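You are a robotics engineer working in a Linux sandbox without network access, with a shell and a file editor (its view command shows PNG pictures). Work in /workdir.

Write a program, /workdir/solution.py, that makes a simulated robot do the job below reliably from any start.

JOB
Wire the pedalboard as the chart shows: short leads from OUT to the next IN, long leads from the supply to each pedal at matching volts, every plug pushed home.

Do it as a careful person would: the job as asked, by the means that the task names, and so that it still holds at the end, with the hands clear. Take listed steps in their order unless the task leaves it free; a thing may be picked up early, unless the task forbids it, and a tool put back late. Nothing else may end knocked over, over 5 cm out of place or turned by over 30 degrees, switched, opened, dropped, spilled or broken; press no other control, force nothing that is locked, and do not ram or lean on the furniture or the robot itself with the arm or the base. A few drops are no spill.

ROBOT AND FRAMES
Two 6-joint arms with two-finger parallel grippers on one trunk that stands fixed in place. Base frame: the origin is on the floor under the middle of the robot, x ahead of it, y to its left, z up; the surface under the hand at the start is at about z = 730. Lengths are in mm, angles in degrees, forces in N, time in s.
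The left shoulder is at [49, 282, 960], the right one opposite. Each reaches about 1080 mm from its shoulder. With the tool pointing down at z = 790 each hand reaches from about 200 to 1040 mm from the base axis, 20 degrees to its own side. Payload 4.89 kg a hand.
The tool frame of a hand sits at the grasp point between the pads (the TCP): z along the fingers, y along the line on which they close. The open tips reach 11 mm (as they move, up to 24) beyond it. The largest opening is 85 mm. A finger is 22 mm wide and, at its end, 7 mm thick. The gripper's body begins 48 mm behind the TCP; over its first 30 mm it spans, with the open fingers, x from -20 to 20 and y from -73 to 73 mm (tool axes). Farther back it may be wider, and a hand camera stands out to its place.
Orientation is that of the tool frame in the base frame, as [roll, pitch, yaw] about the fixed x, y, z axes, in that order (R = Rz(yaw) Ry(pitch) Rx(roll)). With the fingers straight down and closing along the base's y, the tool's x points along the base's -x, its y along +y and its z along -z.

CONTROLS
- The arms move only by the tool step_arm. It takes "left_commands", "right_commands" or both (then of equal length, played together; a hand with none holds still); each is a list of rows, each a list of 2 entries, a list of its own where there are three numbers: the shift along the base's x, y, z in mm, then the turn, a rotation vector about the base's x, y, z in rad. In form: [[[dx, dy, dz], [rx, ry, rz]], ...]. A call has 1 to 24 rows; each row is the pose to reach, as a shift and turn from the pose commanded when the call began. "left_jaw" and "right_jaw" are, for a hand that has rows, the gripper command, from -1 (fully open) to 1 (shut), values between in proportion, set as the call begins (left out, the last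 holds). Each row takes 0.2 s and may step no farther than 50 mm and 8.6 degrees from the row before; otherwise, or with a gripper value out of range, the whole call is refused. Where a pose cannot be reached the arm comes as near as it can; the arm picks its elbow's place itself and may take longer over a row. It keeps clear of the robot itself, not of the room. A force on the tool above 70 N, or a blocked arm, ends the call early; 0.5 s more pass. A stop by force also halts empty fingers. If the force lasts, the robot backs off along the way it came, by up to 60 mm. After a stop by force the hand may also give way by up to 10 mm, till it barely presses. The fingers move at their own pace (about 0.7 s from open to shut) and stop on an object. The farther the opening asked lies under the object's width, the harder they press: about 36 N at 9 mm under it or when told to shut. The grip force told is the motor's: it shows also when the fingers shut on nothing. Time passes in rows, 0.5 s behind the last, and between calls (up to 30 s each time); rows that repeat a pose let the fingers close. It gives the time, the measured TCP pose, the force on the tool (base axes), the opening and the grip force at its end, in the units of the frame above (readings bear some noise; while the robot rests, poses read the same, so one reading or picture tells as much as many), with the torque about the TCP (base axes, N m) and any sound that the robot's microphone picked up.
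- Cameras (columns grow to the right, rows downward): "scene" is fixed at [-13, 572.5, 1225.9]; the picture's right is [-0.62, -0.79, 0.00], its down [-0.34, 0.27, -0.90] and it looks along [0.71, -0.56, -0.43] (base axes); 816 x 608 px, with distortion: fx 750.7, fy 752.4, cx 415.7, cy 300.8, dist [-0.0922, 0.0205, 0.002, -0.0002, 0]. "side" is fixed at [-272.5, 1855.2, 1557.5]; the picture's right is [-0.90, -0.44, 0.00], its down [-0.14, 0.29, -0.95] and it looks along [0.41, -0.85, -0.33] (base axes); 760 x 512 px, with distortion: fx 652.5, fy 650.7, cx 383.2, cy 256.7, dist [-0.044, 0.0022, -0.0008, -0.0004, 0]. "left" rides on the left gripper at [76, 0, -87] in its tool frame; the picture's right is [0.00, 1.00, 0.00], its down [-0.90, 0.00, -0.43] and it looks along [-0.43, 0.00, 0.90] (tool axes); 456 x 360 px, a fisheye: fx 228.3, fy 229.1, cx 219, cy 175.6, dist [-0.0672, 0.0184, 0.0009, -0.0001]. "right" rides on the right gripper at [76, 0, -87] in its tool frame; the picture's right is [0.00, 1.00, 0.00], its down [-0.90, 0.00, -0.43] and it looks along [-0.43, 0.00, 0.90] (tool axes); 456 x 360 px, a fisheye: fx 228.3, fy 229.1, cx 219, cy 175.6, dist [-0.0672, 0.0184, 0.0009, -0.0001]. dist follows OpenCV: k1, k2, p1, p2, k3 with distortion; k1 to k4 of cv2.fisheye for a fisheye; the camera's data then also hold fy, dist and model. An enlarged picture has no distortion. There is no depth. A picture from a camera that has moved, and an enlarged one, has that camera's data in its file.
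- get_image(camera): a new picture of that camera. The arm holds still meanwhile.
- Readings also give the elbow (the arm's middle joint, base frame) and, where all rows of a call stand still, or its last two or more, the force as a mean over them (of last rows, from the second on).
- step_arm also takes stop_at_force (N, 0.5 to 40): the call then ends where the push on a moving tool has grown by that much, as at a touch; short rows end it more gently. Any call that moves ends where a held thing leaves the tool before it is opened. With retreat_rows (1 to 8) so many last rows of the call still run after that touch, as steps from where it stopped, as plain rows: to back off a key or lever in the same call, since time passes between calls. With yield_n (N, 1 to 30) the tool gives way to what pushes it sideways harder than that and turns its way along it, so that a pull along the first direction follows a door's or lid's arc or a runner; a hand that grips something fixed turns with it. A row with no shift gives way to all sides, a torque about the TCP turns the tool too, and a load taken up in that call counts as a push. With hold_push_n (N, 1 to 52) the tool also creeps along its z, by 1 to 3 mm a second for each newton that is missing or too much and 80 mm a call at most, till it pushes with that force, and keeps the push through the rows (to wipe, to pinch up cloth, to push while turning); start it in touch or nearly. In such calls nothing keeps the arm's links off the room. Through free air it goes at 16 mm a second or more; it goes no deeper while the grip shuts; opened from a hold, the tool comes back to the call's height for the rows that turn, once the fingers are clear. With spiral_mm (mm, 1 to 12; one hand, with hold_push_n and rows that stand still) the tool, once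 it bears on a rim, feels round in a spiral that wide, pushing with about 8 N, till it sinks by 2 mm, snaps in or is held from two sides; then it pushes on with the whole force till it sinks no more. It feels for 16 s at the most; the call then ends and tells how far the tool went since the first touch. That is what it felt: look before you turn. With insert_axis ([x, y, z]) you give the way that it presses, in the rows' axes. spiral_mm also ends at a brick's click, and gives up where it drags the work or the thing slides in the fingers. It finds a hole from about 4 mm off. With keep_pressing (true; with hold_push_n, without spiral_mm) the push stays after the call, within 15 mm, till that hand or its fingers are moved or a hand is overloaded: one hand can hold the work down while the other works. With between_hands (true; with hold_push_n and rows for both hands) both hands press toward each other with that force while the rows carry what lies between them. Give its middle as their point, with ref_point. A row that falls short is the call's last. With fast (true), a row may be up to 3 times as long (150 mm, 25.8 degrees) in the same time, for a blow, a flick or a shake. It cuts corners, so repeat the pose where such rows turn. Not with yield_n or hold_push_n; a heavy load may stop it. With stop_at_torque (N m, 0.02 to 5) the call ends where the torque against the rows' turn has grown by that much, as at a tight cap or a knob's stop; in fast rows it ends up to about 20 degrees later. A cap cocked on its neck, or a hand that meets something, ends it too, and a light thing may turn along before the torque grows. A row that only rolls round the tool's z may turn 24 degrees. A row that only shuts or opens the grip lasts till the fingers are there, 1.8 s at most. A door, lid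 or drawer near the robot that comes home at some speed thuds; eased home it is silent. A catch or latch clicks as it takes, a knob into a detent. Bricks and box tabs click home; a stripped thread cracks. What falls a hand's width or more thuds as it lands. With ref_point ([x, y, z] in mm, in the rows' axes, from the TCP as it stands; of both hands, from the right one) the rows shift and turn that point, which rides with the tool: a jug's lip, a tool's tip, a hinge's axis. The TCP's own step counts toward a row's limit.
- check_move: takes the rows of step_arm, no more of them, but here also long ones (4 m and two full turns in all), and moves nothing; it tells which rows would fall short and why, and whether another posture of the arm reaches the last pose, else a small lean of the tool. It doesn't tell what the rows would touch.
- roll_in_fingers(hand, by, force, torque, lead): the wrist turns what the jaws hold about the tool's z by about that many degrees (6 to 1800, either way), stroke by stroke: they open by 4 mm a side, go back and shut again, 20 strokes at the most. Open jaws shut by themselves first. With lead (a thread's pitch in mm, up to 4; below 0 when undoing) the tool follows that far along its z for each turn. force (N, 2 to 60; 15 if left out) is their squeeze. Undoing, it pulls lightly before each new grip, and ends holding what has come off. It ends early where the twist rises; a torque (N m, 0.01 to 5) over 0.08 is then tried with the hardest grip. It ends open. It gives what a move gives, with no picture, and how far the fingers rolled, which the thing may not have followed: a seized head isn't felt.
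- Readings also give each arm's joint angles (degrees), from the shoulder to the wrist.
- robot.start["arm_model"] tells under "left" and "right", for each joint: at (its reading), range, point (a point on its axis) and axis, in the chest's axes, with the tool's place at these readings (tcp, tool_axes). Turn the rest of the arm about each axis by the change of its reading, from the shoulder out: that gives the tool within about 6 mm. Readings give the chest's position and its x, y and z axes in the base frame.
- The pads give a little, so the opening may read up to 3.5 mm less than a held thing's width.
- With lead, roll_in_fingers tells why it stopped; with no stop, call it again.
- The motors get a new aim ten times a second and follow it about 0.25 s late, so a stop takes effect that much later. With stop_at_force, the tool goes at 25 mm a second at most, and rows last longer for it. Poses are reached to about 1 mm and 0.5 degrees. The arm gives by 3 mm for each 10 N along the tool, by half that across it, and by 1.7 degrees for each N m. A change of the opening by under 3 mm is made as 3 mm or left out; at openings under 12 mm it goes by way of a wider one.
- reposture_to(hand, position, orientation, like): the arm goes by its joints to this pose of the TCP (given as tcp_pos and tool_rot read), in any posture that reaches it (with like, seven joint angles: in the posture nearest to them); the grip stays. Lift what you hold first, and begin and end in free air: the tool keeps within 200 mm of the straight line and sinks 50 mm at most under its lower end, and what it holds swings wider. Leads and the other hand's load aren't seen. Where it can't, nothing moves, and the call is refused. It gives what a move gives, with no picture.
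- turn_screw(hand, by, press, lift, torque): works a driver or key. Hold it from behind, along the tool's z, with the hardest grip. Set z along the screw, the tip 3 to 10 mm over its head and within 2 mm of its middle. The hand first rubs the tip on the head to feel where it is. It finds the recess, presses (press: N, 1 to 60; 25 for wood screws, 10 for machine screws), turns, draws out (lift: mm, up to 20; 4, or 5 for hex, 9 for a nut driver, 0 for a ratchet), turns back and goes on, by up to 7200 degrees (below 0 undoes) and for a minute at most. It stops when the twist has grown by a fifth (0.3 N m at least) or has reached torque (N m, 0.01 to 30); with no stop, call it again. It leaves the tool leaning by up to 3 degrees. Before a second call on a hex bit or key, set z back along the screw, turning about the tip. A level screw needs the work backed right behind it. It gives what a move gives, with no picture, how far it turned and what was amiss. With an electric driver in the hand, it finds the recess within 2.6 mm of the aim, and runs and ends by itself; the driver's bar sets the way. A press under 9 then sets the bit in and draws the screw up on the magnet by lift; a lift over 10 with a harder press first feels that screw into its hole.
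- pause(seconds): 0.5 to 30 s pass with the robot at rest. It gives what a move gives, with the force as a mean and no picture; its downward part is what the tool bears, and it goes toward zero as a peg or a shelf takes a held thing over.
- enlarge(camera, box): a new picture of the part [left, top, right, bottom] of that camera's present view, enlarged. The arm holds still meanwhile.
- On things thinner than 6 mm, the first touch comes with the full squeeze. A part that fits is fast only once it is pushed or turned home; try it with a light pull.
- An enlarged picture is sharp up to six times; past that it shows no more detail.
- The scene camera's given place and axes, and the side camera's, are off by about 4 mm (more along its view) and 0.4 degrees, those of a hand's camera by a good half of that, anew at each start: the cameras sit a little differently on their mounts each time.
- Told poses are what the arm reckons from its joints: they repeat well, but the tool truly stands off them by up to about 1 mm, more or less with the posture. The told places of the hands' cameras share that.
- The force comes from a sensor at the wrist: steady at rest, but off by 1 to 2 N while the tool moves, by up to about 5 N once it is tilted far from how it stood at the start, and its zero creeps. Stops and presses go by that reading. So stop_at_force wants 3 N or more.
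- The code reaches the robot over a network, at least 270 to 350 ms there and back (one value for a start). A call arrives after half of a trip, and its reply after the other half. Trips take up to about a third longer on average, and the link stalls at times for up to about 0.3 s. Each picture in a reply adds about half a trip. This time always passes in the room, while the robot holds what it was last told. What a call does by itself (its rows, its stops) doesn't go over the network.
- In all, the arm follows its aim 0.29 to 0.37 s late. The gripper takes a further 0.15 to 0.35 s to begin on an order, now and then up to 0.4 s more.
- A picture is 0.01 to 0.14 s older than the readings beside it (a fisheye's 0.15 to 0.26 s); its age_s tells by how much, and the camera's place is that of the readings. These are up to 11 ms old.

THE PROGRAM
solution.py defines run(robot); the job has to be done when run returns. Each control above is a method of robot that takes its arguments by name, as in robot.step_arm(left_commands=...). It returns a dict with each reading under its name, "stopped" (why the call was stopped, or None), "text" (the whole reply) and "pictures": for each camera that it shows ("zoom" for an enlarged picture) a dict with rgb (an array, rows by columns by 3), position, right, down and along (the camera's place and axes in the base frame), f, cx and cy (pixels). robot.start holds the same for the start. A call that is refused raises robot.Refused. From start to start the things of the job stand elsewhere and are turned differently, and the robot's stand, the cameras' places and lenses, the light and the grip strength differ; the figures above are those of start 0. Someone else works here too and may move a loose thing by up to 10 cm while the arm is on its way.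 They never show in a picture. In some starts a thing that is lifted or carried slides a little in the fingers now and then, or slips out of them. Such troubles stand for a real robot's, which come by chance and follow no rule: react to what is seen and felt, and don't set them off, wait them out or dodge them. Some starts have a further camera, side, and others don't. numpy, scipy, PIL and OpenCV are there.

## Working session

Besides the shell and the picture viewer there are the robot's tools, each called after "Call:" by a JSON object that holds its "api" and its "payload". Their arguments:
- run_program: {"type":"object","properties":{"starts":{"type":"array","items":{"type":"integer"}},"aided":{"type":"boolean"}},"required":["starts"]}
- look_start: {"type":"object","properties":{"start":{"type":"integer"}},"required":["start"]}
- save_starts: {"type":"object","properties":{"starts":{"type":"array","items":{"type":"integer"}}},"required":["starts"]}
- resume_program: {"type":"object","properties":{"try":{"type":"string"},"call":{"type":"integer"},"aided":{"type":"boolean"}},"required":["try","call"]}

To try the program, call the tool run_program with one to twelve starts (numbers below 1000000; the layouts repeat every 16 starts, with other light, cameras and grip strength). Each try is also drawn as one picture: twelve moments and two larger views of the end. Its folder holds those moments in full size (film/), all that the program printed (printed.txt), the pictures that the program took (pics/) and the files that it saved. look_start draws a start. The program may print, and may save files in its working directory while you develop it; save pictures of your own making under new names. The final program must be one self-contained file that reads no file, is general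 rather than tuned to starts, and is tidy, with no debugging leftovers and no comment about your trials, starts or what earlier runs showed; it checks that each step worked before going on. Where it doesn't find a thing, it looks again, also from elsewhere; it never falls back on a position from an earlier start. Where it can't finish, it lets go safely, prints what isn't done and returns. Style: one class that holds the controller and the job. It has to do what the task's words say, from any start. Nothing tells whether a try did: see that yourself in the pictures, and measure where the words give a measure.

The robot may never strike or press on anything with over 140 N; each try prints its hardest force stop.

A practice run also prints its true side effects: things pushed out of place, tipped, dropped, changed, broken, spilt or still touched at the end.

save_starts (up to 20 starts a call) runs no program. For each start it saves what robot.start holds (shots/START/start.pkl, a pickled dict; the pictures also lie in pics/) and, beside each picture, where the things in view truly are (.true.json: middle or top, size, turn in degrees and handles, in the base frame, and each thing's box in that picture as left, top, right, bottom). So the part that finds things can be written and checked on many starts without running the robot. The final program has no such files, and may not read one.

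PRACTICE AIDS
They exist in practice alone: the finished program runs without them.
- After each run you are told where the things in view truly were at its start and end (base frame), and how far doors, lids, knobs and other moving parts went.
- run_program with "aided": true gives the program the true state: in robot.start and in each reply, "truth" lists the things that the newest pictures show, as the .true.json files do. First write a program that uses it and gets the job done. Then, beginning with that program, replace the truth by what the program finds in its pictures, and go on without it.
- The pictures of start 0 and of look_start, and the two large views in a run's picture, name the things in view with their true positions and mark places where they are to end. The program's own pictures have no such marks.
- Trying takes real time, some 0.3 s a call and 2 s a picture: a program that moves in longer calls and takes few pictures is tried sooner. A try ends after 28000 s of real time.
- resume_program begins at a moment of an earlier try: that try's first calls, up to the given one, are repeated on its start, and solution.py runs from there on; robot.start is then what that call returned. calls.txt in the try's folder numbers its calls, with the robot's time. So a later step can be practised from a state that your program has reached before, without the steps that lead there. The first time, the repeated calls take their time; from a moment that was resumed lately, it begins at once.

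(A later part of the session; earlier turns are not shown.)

```bash
cd /workdir && sed -n 560,1107p sol.py
```

```text
            for layer in (self.quality, *self.layers.values()):
                layer.fill(0.0)
        for hand in SIDE:
            place = self.state(hand)[:2]
            for towards in (-1.0, 1.0):
                aim = np.array([place[0], place[1] + 0.5 * height * towards, self.table])
                self.scan(self.look(hand, aim, 80), place + [-70.0, 170.0 * towards], np.array([300, 220]))

    def find_end(self, colour, side):
        """The lead's loose plug that lies farthest to a side; looks from elsewhere if one is missing."""
        count = 2 - list(self.seated.values()).count(colour)
        for viewpoint in range(3):
            self.survey(viewpoint)
            plugs = self.loose_plugs(colour)[:count]
            if len(plugs) == count and plugs[-1].score > 0.75:
                break
        return max(plugs, key=lambda plug: side * plug.place[1], default=None)

    def look_closely(self, hand, plug):
        """The plug as it lies now, seen from just above it; None if it is gone."""
        for _ in range(3):
            self.send(hand, self.grip_state(plug, self.table + HOVER))
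            self.quality.fill(0.0)
            self.scan(self.look(hand, np.array([*plug.place, self.table]), 70), plug.place, 130)
            expected = plug
            plug = min(self.loose_plugs(plug.colour), default=None,
                       key=lambda seen: np.linalg.norm(seen.place - expected.place))
            distance = np.inf if plug is None else np.linalg.norm(plug.place - expected.place)
            if distance > 110.0:
                return None
            if distance < 12.0 and abs(self.wrap(plug.heading - expected.heading)) < 15.0:
                return plug
        return None

    # ------------------------------------------------------------- taking a plug

    def grip_state(self, plug, z):
        ahead = self.turn(plug.heading)[:2, 0] * (LEADS[plug.colour].body / 2 - GRIP_BEHIND_FRONT)
        return np.array([*(plug.place + ahead), z, np.clip(plug.heading, -177.0, 177.0), 0.0])

    def cover(self, plug, along, across, own=False):
        """How much the other leads, or its own, cover of a rectangle in a lying plug's axes."""
        forward, left = self.turn(plug.heading)[:2, :2].T
        size = np.ptp([along, across], axis=1).astype(int) + 1
        points = self.grid(plug.place + min(along) * forward + min(across) * left, forward, left, size)
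        return gaussian_filter(sum(self.read_map(layer, points) for colour, layer in self.layers.items()
                                   if (colour == plug.colour) == own), 1.0)

    def covered(self, plug):
        """Whether another lead runs over a plug's body."""
        end = LEADS[plug.colour].body / 2
        return self.cover(plug, (-end - 5.0, end - 2.0), (-2.0, 2.0)).mean(1).max() > 0.55

    def crossed(self, plug):
        """Whether another lead runs across a plug's pin."""
        kind = LEADS[plug.colour]
        along = (kind.body / 2 - 2.0, kind.body / 2 + kind.pin + 2.0)
        return all(self.cover(plug, along, (6.0 * side, 9.0 * side)).max() > 0.5 for side in (-1, 1))

    def crowded(self, plug):
        """Whether a cable lies where the fingers come down beside a plug."""
        kind = LEADS[plug.colour]
        along = kind.body / 2 - GRIP_BEHIND_FRONT + np.array([-12.0, 12.0])
        return any(self.cover(plug, along, side * (kind.width / 2 + np.array([inner, 12.0])), own).max() > 0.6
                   for side in (-1, 1) for inner, own in ((2.0, False), (5.0, True)))

    def lies_free(self, plug, side):
        """Whether the fingers fit round a plug, with no cable over it and no wrong turn in its own."""
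        grip, gap = self.grip_state(plug, 0.0)[:2], LEADS[plug.colour].width + 9.0
        return (self.has_room(plug.colour, grip, plug.heading, gap) and not self.covered(plug)
                and side * plug.heading > -110.0)

    def grasp(self, hand, plug):
        """Take a lying plug by its body; gives the height of its axis over the TCP, or None."""
        kind = LEADS[plug.colour]
        half, floor, crowded = kind.width / 2, self.touch[hand] + TIPS, self.crowded(plug)
        clearance = 5.2 if crowded else 1.3
        self.move({hand: [self.grip_state(plug, floor + 65.0)]}, kind.width + 9.0, rest=4)
        if not self.move({hand: [self.grip_state(plug, floor + clearance)]}, step=5.0, stop_at_force=4):
            self.move({hand: [self.state(hand) + [0.0, 0.0, 0.8, 0.0, 0.0]]})
        clearance = self.state(hand)[2] - floor
        if clearance < 8.5:
            self.stay(hand, 5, 0.0)
            on_edge = self.gap(hand) > kind.width + 1.5
            if self.holds(hand, kind) and not (on_edge and crowded):
                return (self.gap(hand) / 2 if on_edge else half) + (1.5 if clearance > 4.0 else 0.0) - clearance - TIPS
        self.let_go(hand, kind.width + 9.0)
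        return None

    def unhook(self, hand, plug):
        """Draw the pin of a plug that was just taken back from under a cable."""
        x, y, z, yaw, _ = self.state(hand)
        kind = LEADS[plug.colour]
        back = np.array([x, y]) - (kind.pin + 8.0) * self.turn(yaw)[:2, 0]
        if self.crossed(plug) and self.has_room(plug.colour, back, yaw, kind.width):
            self.carry(hand, plug.colour, [(x, y, z + 4.5, yaw), (*back, z + 4.5, yaw)])

    def holds(self, hand, kind):
        """Whether the fingers are on a plug's body, by its faces or by its edges."""
        return kind.width - 1.5 < self.gap(hand) < 1.45 * kind.width and self.reply[hand + "_gripper_force"] > 5.0

    def let_go(self, hand, gap):
        self.stay(hand, 5, gap)
        self.move({hand: [self.lifted(hand, HOVER)]})

    def put_down(self, hand, gap):
        """Lower what a hand holds on to the table, and leave it there."""
        x, y, _, yaw, _ = self.state(hand)
        self.move({hand: [(x, y, self.touch[hand] + TIPS + 3.0, yaw)]}, step=5.0, stop_at_force=5)
        self.let_go(hand, gap)

    def lay_down(self, hand, kind):
        """Put a held plug on the table, clear of the board."""
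        x, y, z, yaw, _ = self.state(hand)
        self.move({hand: [(min(x, self.board[0] - 140.0), y, z, yaw)]}, step=5.0, stop_at_force=8)
        self.put_down(hand, kind.width + 9.0)

    def cable_spots(self, colour, wanted):
        """Places on a lead's cable with its direction there, the best first: near a place, far from other leads."""
        line = cv2.GaussianBlur(self.layers[colour], (0, 0), 1.5)
        bulk = cv2.dilate(cv2.GaussianBlur(self.layers[colour], (0, 0), 4.5), np.ones((25, 25)))
        cable = (line > 0.45) & (bulk < 0.72) & (line > cv2.dilate(line, np.ones((5, 5))) - 0.05)
        dx, dy = np.gradient(line)
        sin, cos = (cv2.GaussianBlur(part, (0, 0), 5.0)[cable] for part in (-2 * dx * dy, dy * dy - dx * dx))
        places = np.argwhere(cable) + self.board + MAP_CORNER
        headings = np.degrees(np.arctan2(sin, cos)) / 2
        cost = np.linalg.norm(places - wanted, axis=1) + 120.0 * sum(np.linalg.norm(places - missed, axis=1) < 30.0
                                                                     for missed in self.missed)
        foreign = sum(self.layers.values()) - self.layers[colour]
        for blur, level, room in ((1.5, 0.45, 18.0), (4.5, 0.7, 30.0)):
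            free = (cv2.GaussianBlur(foreign, (0, 0), blur) < level).astype(np.uint8)
            cost += 12.0 * np.maximum(0.0, room - cv2.distanceTransform(free, cv2.DIST_L2, 3)[cable])
        return [(places[i], headings[i]) for i in np.argsort(cost) if np.hypot(sin[i], cos[i]) > 0.003]

    def pinch_spot(self, colour, wanted, within=np.inf):
        """The best spot of a cable where the fingers fit round it, or None."""
        return next((spot for spot in self.cable_spots(colour, wanted)
                     if np.linalg.norm(spot[0] - wanted) < within and self.has_room(colour, *spot, PINCH)), None)

    def pinch(self, hand, colour, place, yaw):
        """Look at a spot of a cable from close by and take hold of it; whether it is in the fingers."""
        if not self.send(hand, np.array([*place, self.table + HOVER, yaw])):
            return False
        self.quality.fill(0.0)
        self.scan(self.look(hand, np.array([*place, self.table]), 70), place, 130)
        spot = self.pinch_spot(colour, place, 35.0)
        if spot is None:
            return False
        place, yaw, floor = spot[0], yaw + self.wrap(2.0 * (spot[1] - yaw)) / 2.0, self.touch[hand] + TIPS
        self.move({hand: [(*place, floor + 65.0, yaw)]}, PINCH, rest=4)
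        if not self.move({hand: [(*place, floor + 0.7, yaw)]}, step=5.0, stop_at_force=4):
            self.move({hand: [self.state(hand) + [0.0, 0.0, 0.6, 0.0, 0.0]]})
        self.stay(hand, 6, 0.0)
        if 0.8 < self.gap(hand) < 7.0:
            return True
        self.let_go(hand, PINCH)
        return False

    def plan_pull(self, colour, place, end, swing, goal):
        """Where to take a spot of a cable so that the lead's end comes to lie in the open, near a goal."""
        lever = np.linalg.norm(end - place)

        def cost(target):
            if lever < STIFF:
                rest = target + self.turn(swing)[:2, :2] @ (end - place)
            else:
                rest = target + (end - target) * min(1.0, lever / np.linalg.norm(end - target))
            beyond = sum(max(0.0, abs(self.board[0] - OPEN_TABLE - x) - span) for x, span in ((rest[0], 40.0),
                                                                                            (target[0], 80.0)))
            return 500.0 * self.crowding(rest, colour) + 0.4 * np.linalg.norm(rest - goal) + 3.0 * beyond

        return min((self.within_tether(colour, place + length * self.turn(way)[:2, 0], lever)
                    for length in (50.0, 90.0, 130.0, 170.0) for way in range(60, 301, 20)), key=cost)

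    def pull(self, colour, plug, side, spot, end, goal):
        """Take a lead by a spot of its cable, and draw its end into the open."""
        place, heading = spot
        lever, swing = np.linalg.norm(end - place), 0.0
        if plug is not None and lever < STIFF:
            swing = side * np.clip(170.0 - (side * plug.heading + 90.0) % 360.0, -80.0, 80.0)
        target = self.plan_pull(colour, place, end, swing, goal)
        yaw = self.wrap(2.0 * heading + swing) / 2.0 - swing / 2.0
        hand = self.choose_hand([(*place, self.table + TIPS, yaw), (*target, self.table + TIPS, yaw + swing)])
        if hand is None or not self.pinch(hand, colour, place, yaw):
            self.missed.append(place)
            return
        self.missed.clear()
        start, floor = self.state(hand), self.touch[hand] + TIPS
        path = [(*start[:2], floor + 7.0, start[3])]
        if plug is not None and self.covered(plug):
            slid = self.within_tether(colour, start[:2] - 45.0 * self.turn(plug.heading)[:2, 0], lever)
            if self.has_room(colour, slid, start[3], PINCH):
                path.append((*slid, floor + 7.0, start[3]))
        path += [(*path[-1][:2], floor + 30.0, start[3]), (*target, floor + 30.0, start[3] + swing)]
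        self.move({hand: path}, step=5.0, stop_at_force=7)
        self.put_down(hand, PINCH + 10.0)

    def sweep(self, colour, wanted):
        """Rake a cable away from the board with shut fingers, set down behind it or on it."""
        places = (np.array([min(x + 20.0, self.board[0] - 19.0), y]) for (x, y), _ in self.cable_spots(colour, wanted))
        place = next((place for place in places
                      if all(self.has_room(colour, place - [way, 0.0], 0.0, 0.0) for way in (0.0, 40.0, 80.0))), None)
        hand = None if place is None else self.choose_hand([(*place, self.table + TIPS)])
        if hand is None or not self.send(hand, np.array([*place, self.table + HOVER]), 0.0):
            return
        floor = self.touch[hand] + TIPS
        self.move({hand: [(*place, floor + 65.0)]}, rest=3)
        self.move({hand: [(*place, floor + 0.7)]}, step=2.5, stop_at_force=4)
        height = self.state(hand)[2]
        if height < floor + 16.0:
            self.move({hand: [(place[0] - 80.0, place[1], max(height - 0.5, floor + 0.7))]}, step=5.0, stop_at_force=15)
        self.move({hand: [self.lifted(hand, HOVER)]})

    def lay_better(self, colour, plug, side, goal, attempt):
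        """Work an end that can't be taken, or that doesn't show, into the open; each attempt in another way."""
        cells = np.argwhere(cv2.GaussianBlur(self.layers[colour], (0, 0), 1.5) > 0.5) + self.board + MAP_CORNER
        if len(cells) == 0:
            return
        if plug is None:
            end = wanted = cells[np.argmax(side * cells[:, 1] + cells[:, 0])]
        else:
            behind = LEADS[colour].body / 2 + SLEEVE + (18.0, 18.0, 45.0, 80.0)[attempt % 4]
            end, wanted = plug.place, plug.place - behind * self.turn(plug.heading)[:2, 0]
        spot = self.pinch_spot(colour, wanted)
        awkward = spot is None or self.missed or np.linalg.norm(spot[0] - wanted) > 60.0
        if awkward and end[0] > self.board[0] - 65.0 and (spot is None or attempt % 2 == 0):
            self.sweep(colour, wanted)
        elif spot is not None:
            self.pull(colour, plug, side, spot, end, goal)

    def hemmed_in(self, plug):
        """Whether a plug lies where the cables of the seated plugs are going to hang."""
        ahead, across = plug.place - self.board
        return -330.0 < across < 200.0 and ahead > (-135.0 if abs(across) < 140.0 else -90.0)

    def clear_front(self):
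        """While nothing is plugged in yet, draw the long leads' plugs away from the sockets."""
        tried = []
        for _ in range(2 * ATTEMPTS):
            self.survey()
            ends = [(plug, np.copysign(1.0, plug.place[1] - self.middle(colour)[1]))
                    for colour, kind in LEADS.items() if kind is POWER for plug in self.loose_plugs(colour)[:2]]
            ends = [(plug, side) for plug, side in ends
                    if self.hemmed_in(plug) and tried.count((plug.colour, side)) < 4]
            if not ends:
                return
            plug, side = min(ends, key=lambda end: end[0].place[0])
            goal = np.array([self.board[0] - OPEN_TABLE, plug.place[1]])
            self.lay_better(plug.colour, plug, side, goal, tried.count((plug.colour, side)))
            tried.append((plug.colour, side))

    def choose_hand(self, path, unit=None):
        """The nearer of the hands that can follow a path and have seen the unit; None if neither."""
        nearer = "left" if np.mean([state[1] for state in path]) > 0.0 else "right"
        return next((hand for hand in (nearer, OTHER[nearer])
                     if (unit is None or unit in self.units[hand]) and self.reaches(hand, path)), None)

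    # --------------------------------------------------------------- plugging in

    def edge_strength(self, picture, height, lane, table_side):
        """Along a held plug, how clearly two lanes on it give way to the table (1 ahead, -1 behind)."""
< truncated lines 262-275 >
...y's front ahead of and above the TCP, the plug's pitch, and whether the fit is sure.
        """
        half, eye = kind.width / 2, pictures[0]["position"]
        edges = [(0.6 - kind.body - SLEEVE, -1.2, (kind.cable_radius + 0.05, 2.65), -1, 0.5),
                 (2.3 - kind.body, -half, (4.2, half - 1.2), -1, 0.7),
                 (-0.6, half, (kind.pin_radius + 0.6, half - 1.6), 1, 1.0),
                 (kind.pin + 2.0 * kind.pin_radius - 3.6, 0.0, (0.0, 0.9), 1, 1.0)]
        front, pitch = np.meshgrid(np.arange(4.0, 30.0, 0.1), np.arange(-25.0, 25.1, 0.5))
        cos, sin = np.cos(np.radians(pitch)), np.sin(np.radians(pitch))
        height, score, fits = rise - front * sin, -0.0006 * pitch ** 2, []
        for along, above, lane, table_side, weight in edges:
            x, z = front + along * cos + above * sin, height - along * sin + above * cos
            seen_at = eye[0] + (x - eye[0]) * (rise + above - eye[2]) / (z - eye[2])
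            strengths = [self.edge_strength(picture, rise + above, lane, table_side) for picture in pictures]
            fits.append(np.interp(seen_at, ALONG, np.median(strengths, 0)))
            score += weight * fits[-1]
        best = np.unravel_index(score.argmax(), score.shape)
        sleeve, shoulder, _, tip = (fit[best] for fit in fits)
        sure = score[best] > 0.7 and min(max(sleeve, shoulder), tip) > 0.1
        return SimpleNamespace(front=front[best], rise=height[best], pitch=pitch[best], sure=sure)

    def staging(self, colour, socket, side):
        """Where a held plug is measured over the table, turned the way its cable hangs easily."""
        x, y, _ = self.socket_place(socket)
        tight = LEADS[colour] is PATCH and self.anchor(colour) is not None
        place = self.within_tether(colour, [x - 130.0, y + (55.0 * side if tight else 0.0)])
        return np.array([*place, self.table + CARRY, 50.0 * side, 0.0])

    def carry(self, hand, colour, path):
        """Move a held plug, slowly and feeling for a snag once anything is plugged in."""
        firm = POWER not in [LEADS[seated] for seated in self.seated.values()]
        guard = {"step": 10.0, "stop_at_force": 12 if firm else 7} if self.seated else {"step": 20.0}
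        return all(self.move({hand: [state]}, **guard) and self.holds(hand, LEADS[colour]) for state in path)

    def present(self, hand, colour, staging, rise):
        """Measure the held plug over three spots of the table; None if it sits badly in the fingers."""
        position, view = self.mount[hand]
        camera, pictures = {"position": position * [-1, 1, -1], "view": view * [-1, 1, -1]}, []
        for shift in ((-6.0, 0.0), (6.0, np.copysign(22.0, -staging[3])), (20.0, 0.0)):
            if not self.carry(hand, colour, [staging + [*shift, 0.0, 0.0, 0.0]]):
                return None
            place, axes = self.pose(hand)
            pictures.append({**self.look(hand, place + axes @ [-3.0, 0.0, -rise], 66), **camera})
        hold = self.measure_hold(pictures, LEADS[colour], rise)
        room = hold.front - 11.0 - 18.0 * np.tan(np.radians(max(0.0, -hold.pitch)))
        return hold if room > 0.5 and abs(hold.pitch) < 20.0 and hold.sure else None

    def insert(self, hand, colour, socket, hold):
        """Feel the pin into the socket and push the plug home. Draws back if that fails."""
        kind, mouth, gap = LEADS[colour], self.socket_place(socket, hand), self.gap(hand)
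        home = mouth - self.turn(0.0, -hold.pitch) @ [hold.front, 0.0, hold.rise]

        def at(depth, lift, shift=0.0):
            return np.array([home[0] - kind.pin + depth, home[1] + shift, home[2] + lift, 0.0, -hold.pitch])

        def depth():
            return self.state(hand)[0] - home[0] + kind.pin

        approach = [at(-10.0, self.state(hand)[2] - home[2]), at(-6.0, 0.0)]
        if not self.carry(hand, colour, approach) or abs(self.gap(hand) - gap) > 1.0:
            return False
        self.snapped, rim, lift = False, None, 0.0
        for up, shift in PROBES:
            if rim is not None:
                self.move({hand: [self.state(hand) - [5.0, 0, 0, 0, 0], at(rim - 4.0, lift + up, shift)]}, step=4.0)
            blocked = not self.move({hand: [at(9.0, lift + up, shift)]}, step=1.5, stop_at_force=15)
            if not blocked or depth() > (3.0 if rim is None else rim + 3.0):
                if self.push_home(hand, kind):
                    return True
                break
            if rim is None:
                # The camera leaves open where on its line of sight the tip is; the touch tells.
                rim = depth()
                lift = np.clip(-rim, -6.0, 6.0)
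        self.move({hand: [self.state(hand) - [depth() + 12.0, 0.0, 0.0, 0.0, 0.0]]}, step=4.0)
        return False

    def push_home(self, hand, kind):
        """Push a held plug along its socket, then ease off; whether it snapped in."""
        for force in (kind.push, kind.push + 10.0):
            self.stay(hand, 14, hold_push_n=force, insert_axis=[1, 0, 0])
            if self.snapped:
                break
        self.stay(hand, 9, hold_push_n=2, insert_axis=[1, 0, 0])
        return self.snapped

    def take(self, colour, socket, side, attempt):
        """Pick up a lead's end, or else lay it better. Gives the hand and the plug's rise, or None."""
        kind, staging = LEADS[colour], self.staging(colour, socket, side)
        plug = self.find_end(colour, side)
        hand = None
        if plug is not None and self.lies_free(plug, side):
            mouth = self.socket_place(socket)
            hand = self.choose_hand([self.grip_state(plug, self.table + TIPS), staging, mouth + [-15.0, 0.0, 18.0]],
                                    socket[0])
        if hand is not None:
            plug = self.look_closely(hand, plug)
            if plug is None:
                return None
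            if self.lies_free(plug, side):
                rise = self.grasp(hand, plug)
                if rise is not None:
                    self.unhook(hand, plug)
                    return hand, rise
        if kind is PATCH:
            goal = staging[:2]
        elif self.anchor(colour) is None:
            goal = np.array([self.board[0] - OPEN_TABLE, staging[1] + 60.0 * side])
        else:
            goal = self.stretched(colour, STRETCH * side)
        self.lay_better(colour, plug, side, goal, attempt)
        return None

    def draw_out(self, hand, colour, staging, side):
        """Bring a plug that was just taken into the open, so that its lead catches no other.

        A long lead keeps low until its cable is out from under the short ones, and swings round
        so that its slack bows outward. A short lead that is loose at both ends is hung up by
        the plug, so that what lies over it slides off.
        """
        x, y, _, yaw, _ = self.state(hand)
        long, loose = LEADS[colour] is POWER, self.anchor(colour) is None
        z, front = (self.table + SKIM, self.board[0] - OPEN_TABLE) if long else (staging[2], staging[0] + 30.0)
        out = self.within_tether(colour, [min(x, front), y])
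        if not self.carry(hand, colour, [(x, y, z, yaw), (*out, z, yaw)]):
            return False
        path = []
        if long and not loose:
            path = [(*self.stretched(colour, STRETCH * side), z, STRETCH * side),
                    (*self.stretched(colour, SWING * side, 70.0), *staging[2:])]
        elif loose and not long:
            path = [(*out, self.table + HANG, yaw), staging + [-50.0, -110.0 * side, HANG - CARRY, 0.0, 0.0]]
        if path and self.reaches(hand, path):
            self.carry(hand, colour, path)
        return self.carry(hand, colour, [self.lifted(hand, CARRY)])

    def try_plug(self, colour, socket, side, attempt):
        """One attempt at taking a lead's end to a socket."""
        taken = self.take(colour, socket, side, attempt)
        if taken is None:
            return False
        hand, rise = taken
        kind, staging = LEADS[colour], self.staging(colour, socket, side)
        if self.draw_out(hand, colour, staging, side):
            for _ in range(2):
                hold = self.present(hand, colour, staging, rise)
                if hold is None:
                    break
                if self.insert(hand, colour, socket, hold):
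                    self.let_go(hand, max(kind.width + 5.0, self.gap(hand) + 3.5))
                    self.seated[socket] = colour
                    return True
                self.carry(hand, colour, [self.lifted(hand, CARRY)])
        if self.gap(hand) > 1.0:
            self.lay_down(hand, kind)
        return False

    # ------------------------------------------------------------------ checking

    def inspect(self, hand, socket, kind):
        """How far a socket's plug stands out, by the outline of its sleeve and shoulders; None if none shows."""
        mouth = self.socket_place(socket, hand)
        self.send(hand, np.array([mouth[0] + 42.0, mouth[1], self.table + HOVER]))
        picture = self.look(hand, mouth - [kind.body + 8.0, 0.0, 0.0], 48)
        cell, most = 0.2, kind.pin * 0.7
        along, across = np.arange(-SLEEVE - 4.0, 6.0, cell), np.arange(-10.0, 10.1, cell)
        half = np.interp(along, [-SLEEVE, 0.1 - SLEEVE, 0.0, 0.6, 2.0],
                         [kind.cable_radius, 2.8, 4.0, kind.width / 2 - 0.8, kind.width / 2])
        pattern = (np.abs(across) < half[:, None]).astype(np.float32)
        corner = mouth + [along[0] - kind.body - most + 0.9, across[0] - 3.0, 0.0]
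        shape = np.add(pattern.shape, np.round(np.array([most + 3.0, 6.0]) / cell).astype(int))
        image = np.log(self.sample(picture, self.grid(corner, [cell, 0, 0], [0, cell, 0], shape))[0] + 8.0)
        image -= np.median(image, (0, 1))
        colour = np.median(image[-30:, 52:78], (0, 1))
        likeness = np.clip(image @ colour / (colour @ colour + 0.01), -0.2, 1.0)
        outlines = [gaussian_filter(shade, 1.5) - gaussian_filter(shade, 5.0) for shade in (likeness, pattern)]
        match = cv2.matchTemplate(*outlines, cv2.TM_CCOEFF_NORMED).max(1)
        return most - cell * match.argmax() if match.max() > 0.4 else None

    def push_again(self, hand, socket, kind, shortfall):
        """Take hold of a plug in its socket and push it home; whether there was one."""
        grip = self.socket_place(socket, hand) + [-shortfall - GRIP_BEHIND_FRONT, 0.0, TIPS - 3.0]
        self.move({hand: [(*grip[:2], self.table + HOVER), grip + [0.0, 0.0, 25.0]]}, kind.width + 5.0, rest=4)
        self.move({hand: [grip]}, step=3.0, stop_at_force=6)
        self.stay(hand, 5, 0.0)
        held, self.snapped = self.holds(hand, kind), False
        if held:
            self.push_home(hand, kind)
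        self.let_go(hand, max(kind.width + 5.0, self.gap(hand) + 3.5))
        return held

    def check(self, colour, socket):
        """Look at a socket, and push again what doesn't show as home. Whether its plug is home now."""
        kind, y = LEADS[colour], self.socket_place(socket)[1]
        hand = max((hand for hand in SIDE if socket[0] in self.units[hand]), key=lambda hand: SIDE[hand] * y)
        shortfall = self.inspect(hand, socket, kind)
        if shortfall is None and socket not in self.seated:
            return False
        if shortfall is None or shortfall > HOME:
            if not self.push_again(hand, socket, kind, shortfall or 0.0):
                self.seated.pop(socket, None)
                return False
            shortfall = self.inspect(hand, socket, kind)
        self.seated[socket] = colour
        return shortfall is None or shortfall < 2.0 * HOME

    # ------------------------------------------------------------------- the job

    def get_ready(self):
        """Calibrate, and find the board, the table's height and every socket. Says what is missing."""
        if not self.find_board():
            return "the pedalboard was not found"
        if not (self.calibrate_cameras() or self.calibrate_cameras()):
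            return "the hand cameras could not be calibrated"
        self.survey()
        if not all(self.feel_table(hand) for hand in SIDE):
            return "the table was not felt"
        self.table = np.mean(list(self.touch.values()))
        for hand in 2 * list(SIDE):
            self.measure_sockets(hand)
        seen = [(unit, place) for units in self.units.values() for unit, place in units.items()]
        if {unit for unit, _ in seen} != set(UNITS):
            return "not every socket was found"
        self.board = np.mean([place - [0.0, UNITS[unit][0]] for unit, place in seen], 0)
        return None

    def order_across(self, step):
        return self.socket_place(step[1])[1]

    def plan(self):
        """Every (lead, socket, side of the lead) in order: the short leads, the supply, the pedals."""
        middle = {colour: self.middle(colour) for colour in LEADS}
        short = sorted((colour for colour in LEADS if LEADS[colour] is PATCH), key=lambda colour: -middle[colour][1])
        long = sorted((colour for colour in LEADS if LEADS[colour] is POWER), key=lambda colour: -middle[colour][0])
        steps = [(colour, socket, side) for colour, run in zip(short, SHORT_RUNS) for socket, side in zip(run, (1, -1))]
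        steps += [(colour, supply, -1) for colour, (supply, _) in zip(long, LONG_RUNS)]
        pedals = [(colour, pedal, 1) for colour, (_, pedal) in zip(long, LONG_RUNS)]
        return steps + sorted(pedals, key=self.order_across)

    def wire(self):
        """Do the whole job; gives a list of what isn't done."""
        trouble = self.get_ready()
        if trouble:
            return [trouble]
        self.clear_front()
        steps = self.plan()
        short = [step for step in steps if LEADS[step[0]] is PATCH]
        for _ in range(ROUNDS):
            for colour, socket, side in short + steps:
                if socket not in self.seated:
                    any(self.try_plug(colour, socket, side, attempt) for attempt in range(ATTEMPTS))
            undone = [(colour, socket) for colour, socket, _ in sorted(steps, key=self.order_across)
                      if not self.check(colour, socket)]
            if not undone:
                break
        return [f"the {colour} lead is not home in {' '.join(socket)}" for colour, socket in undone]

    def finish(self):
        """Put down what a hand still holds, and take both hands clear."""
        for hand in SIDE:
            if self.holds(hand, PATCH) or self.holds(hand, POWER):
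                self.lay_down(hand, PATCH)
        self.move({hand: [self.lifted(hand, HOVER), self.parked(hand)] for hand in SIDE})


def run(robot):
    job = PedalboardWiring(robot)
    try:
        troubles = job.wire()
    except robot.Refused as refusal:
        troubles = [f"the wiring was broken off, as a move was refused ({refusal})"]
    job.finish()
    for trouble in troubles:
        print("Not done:", trouble)
```

```bash
cd /workdir && cp sol.py solution.py && python3 -c "import ast;ast.parse(open('solution.py').read())" && grep -n "truth\|open(\|pickle\|print" solution.py
```

```text
1107:        print("Not done:", trouble)
```

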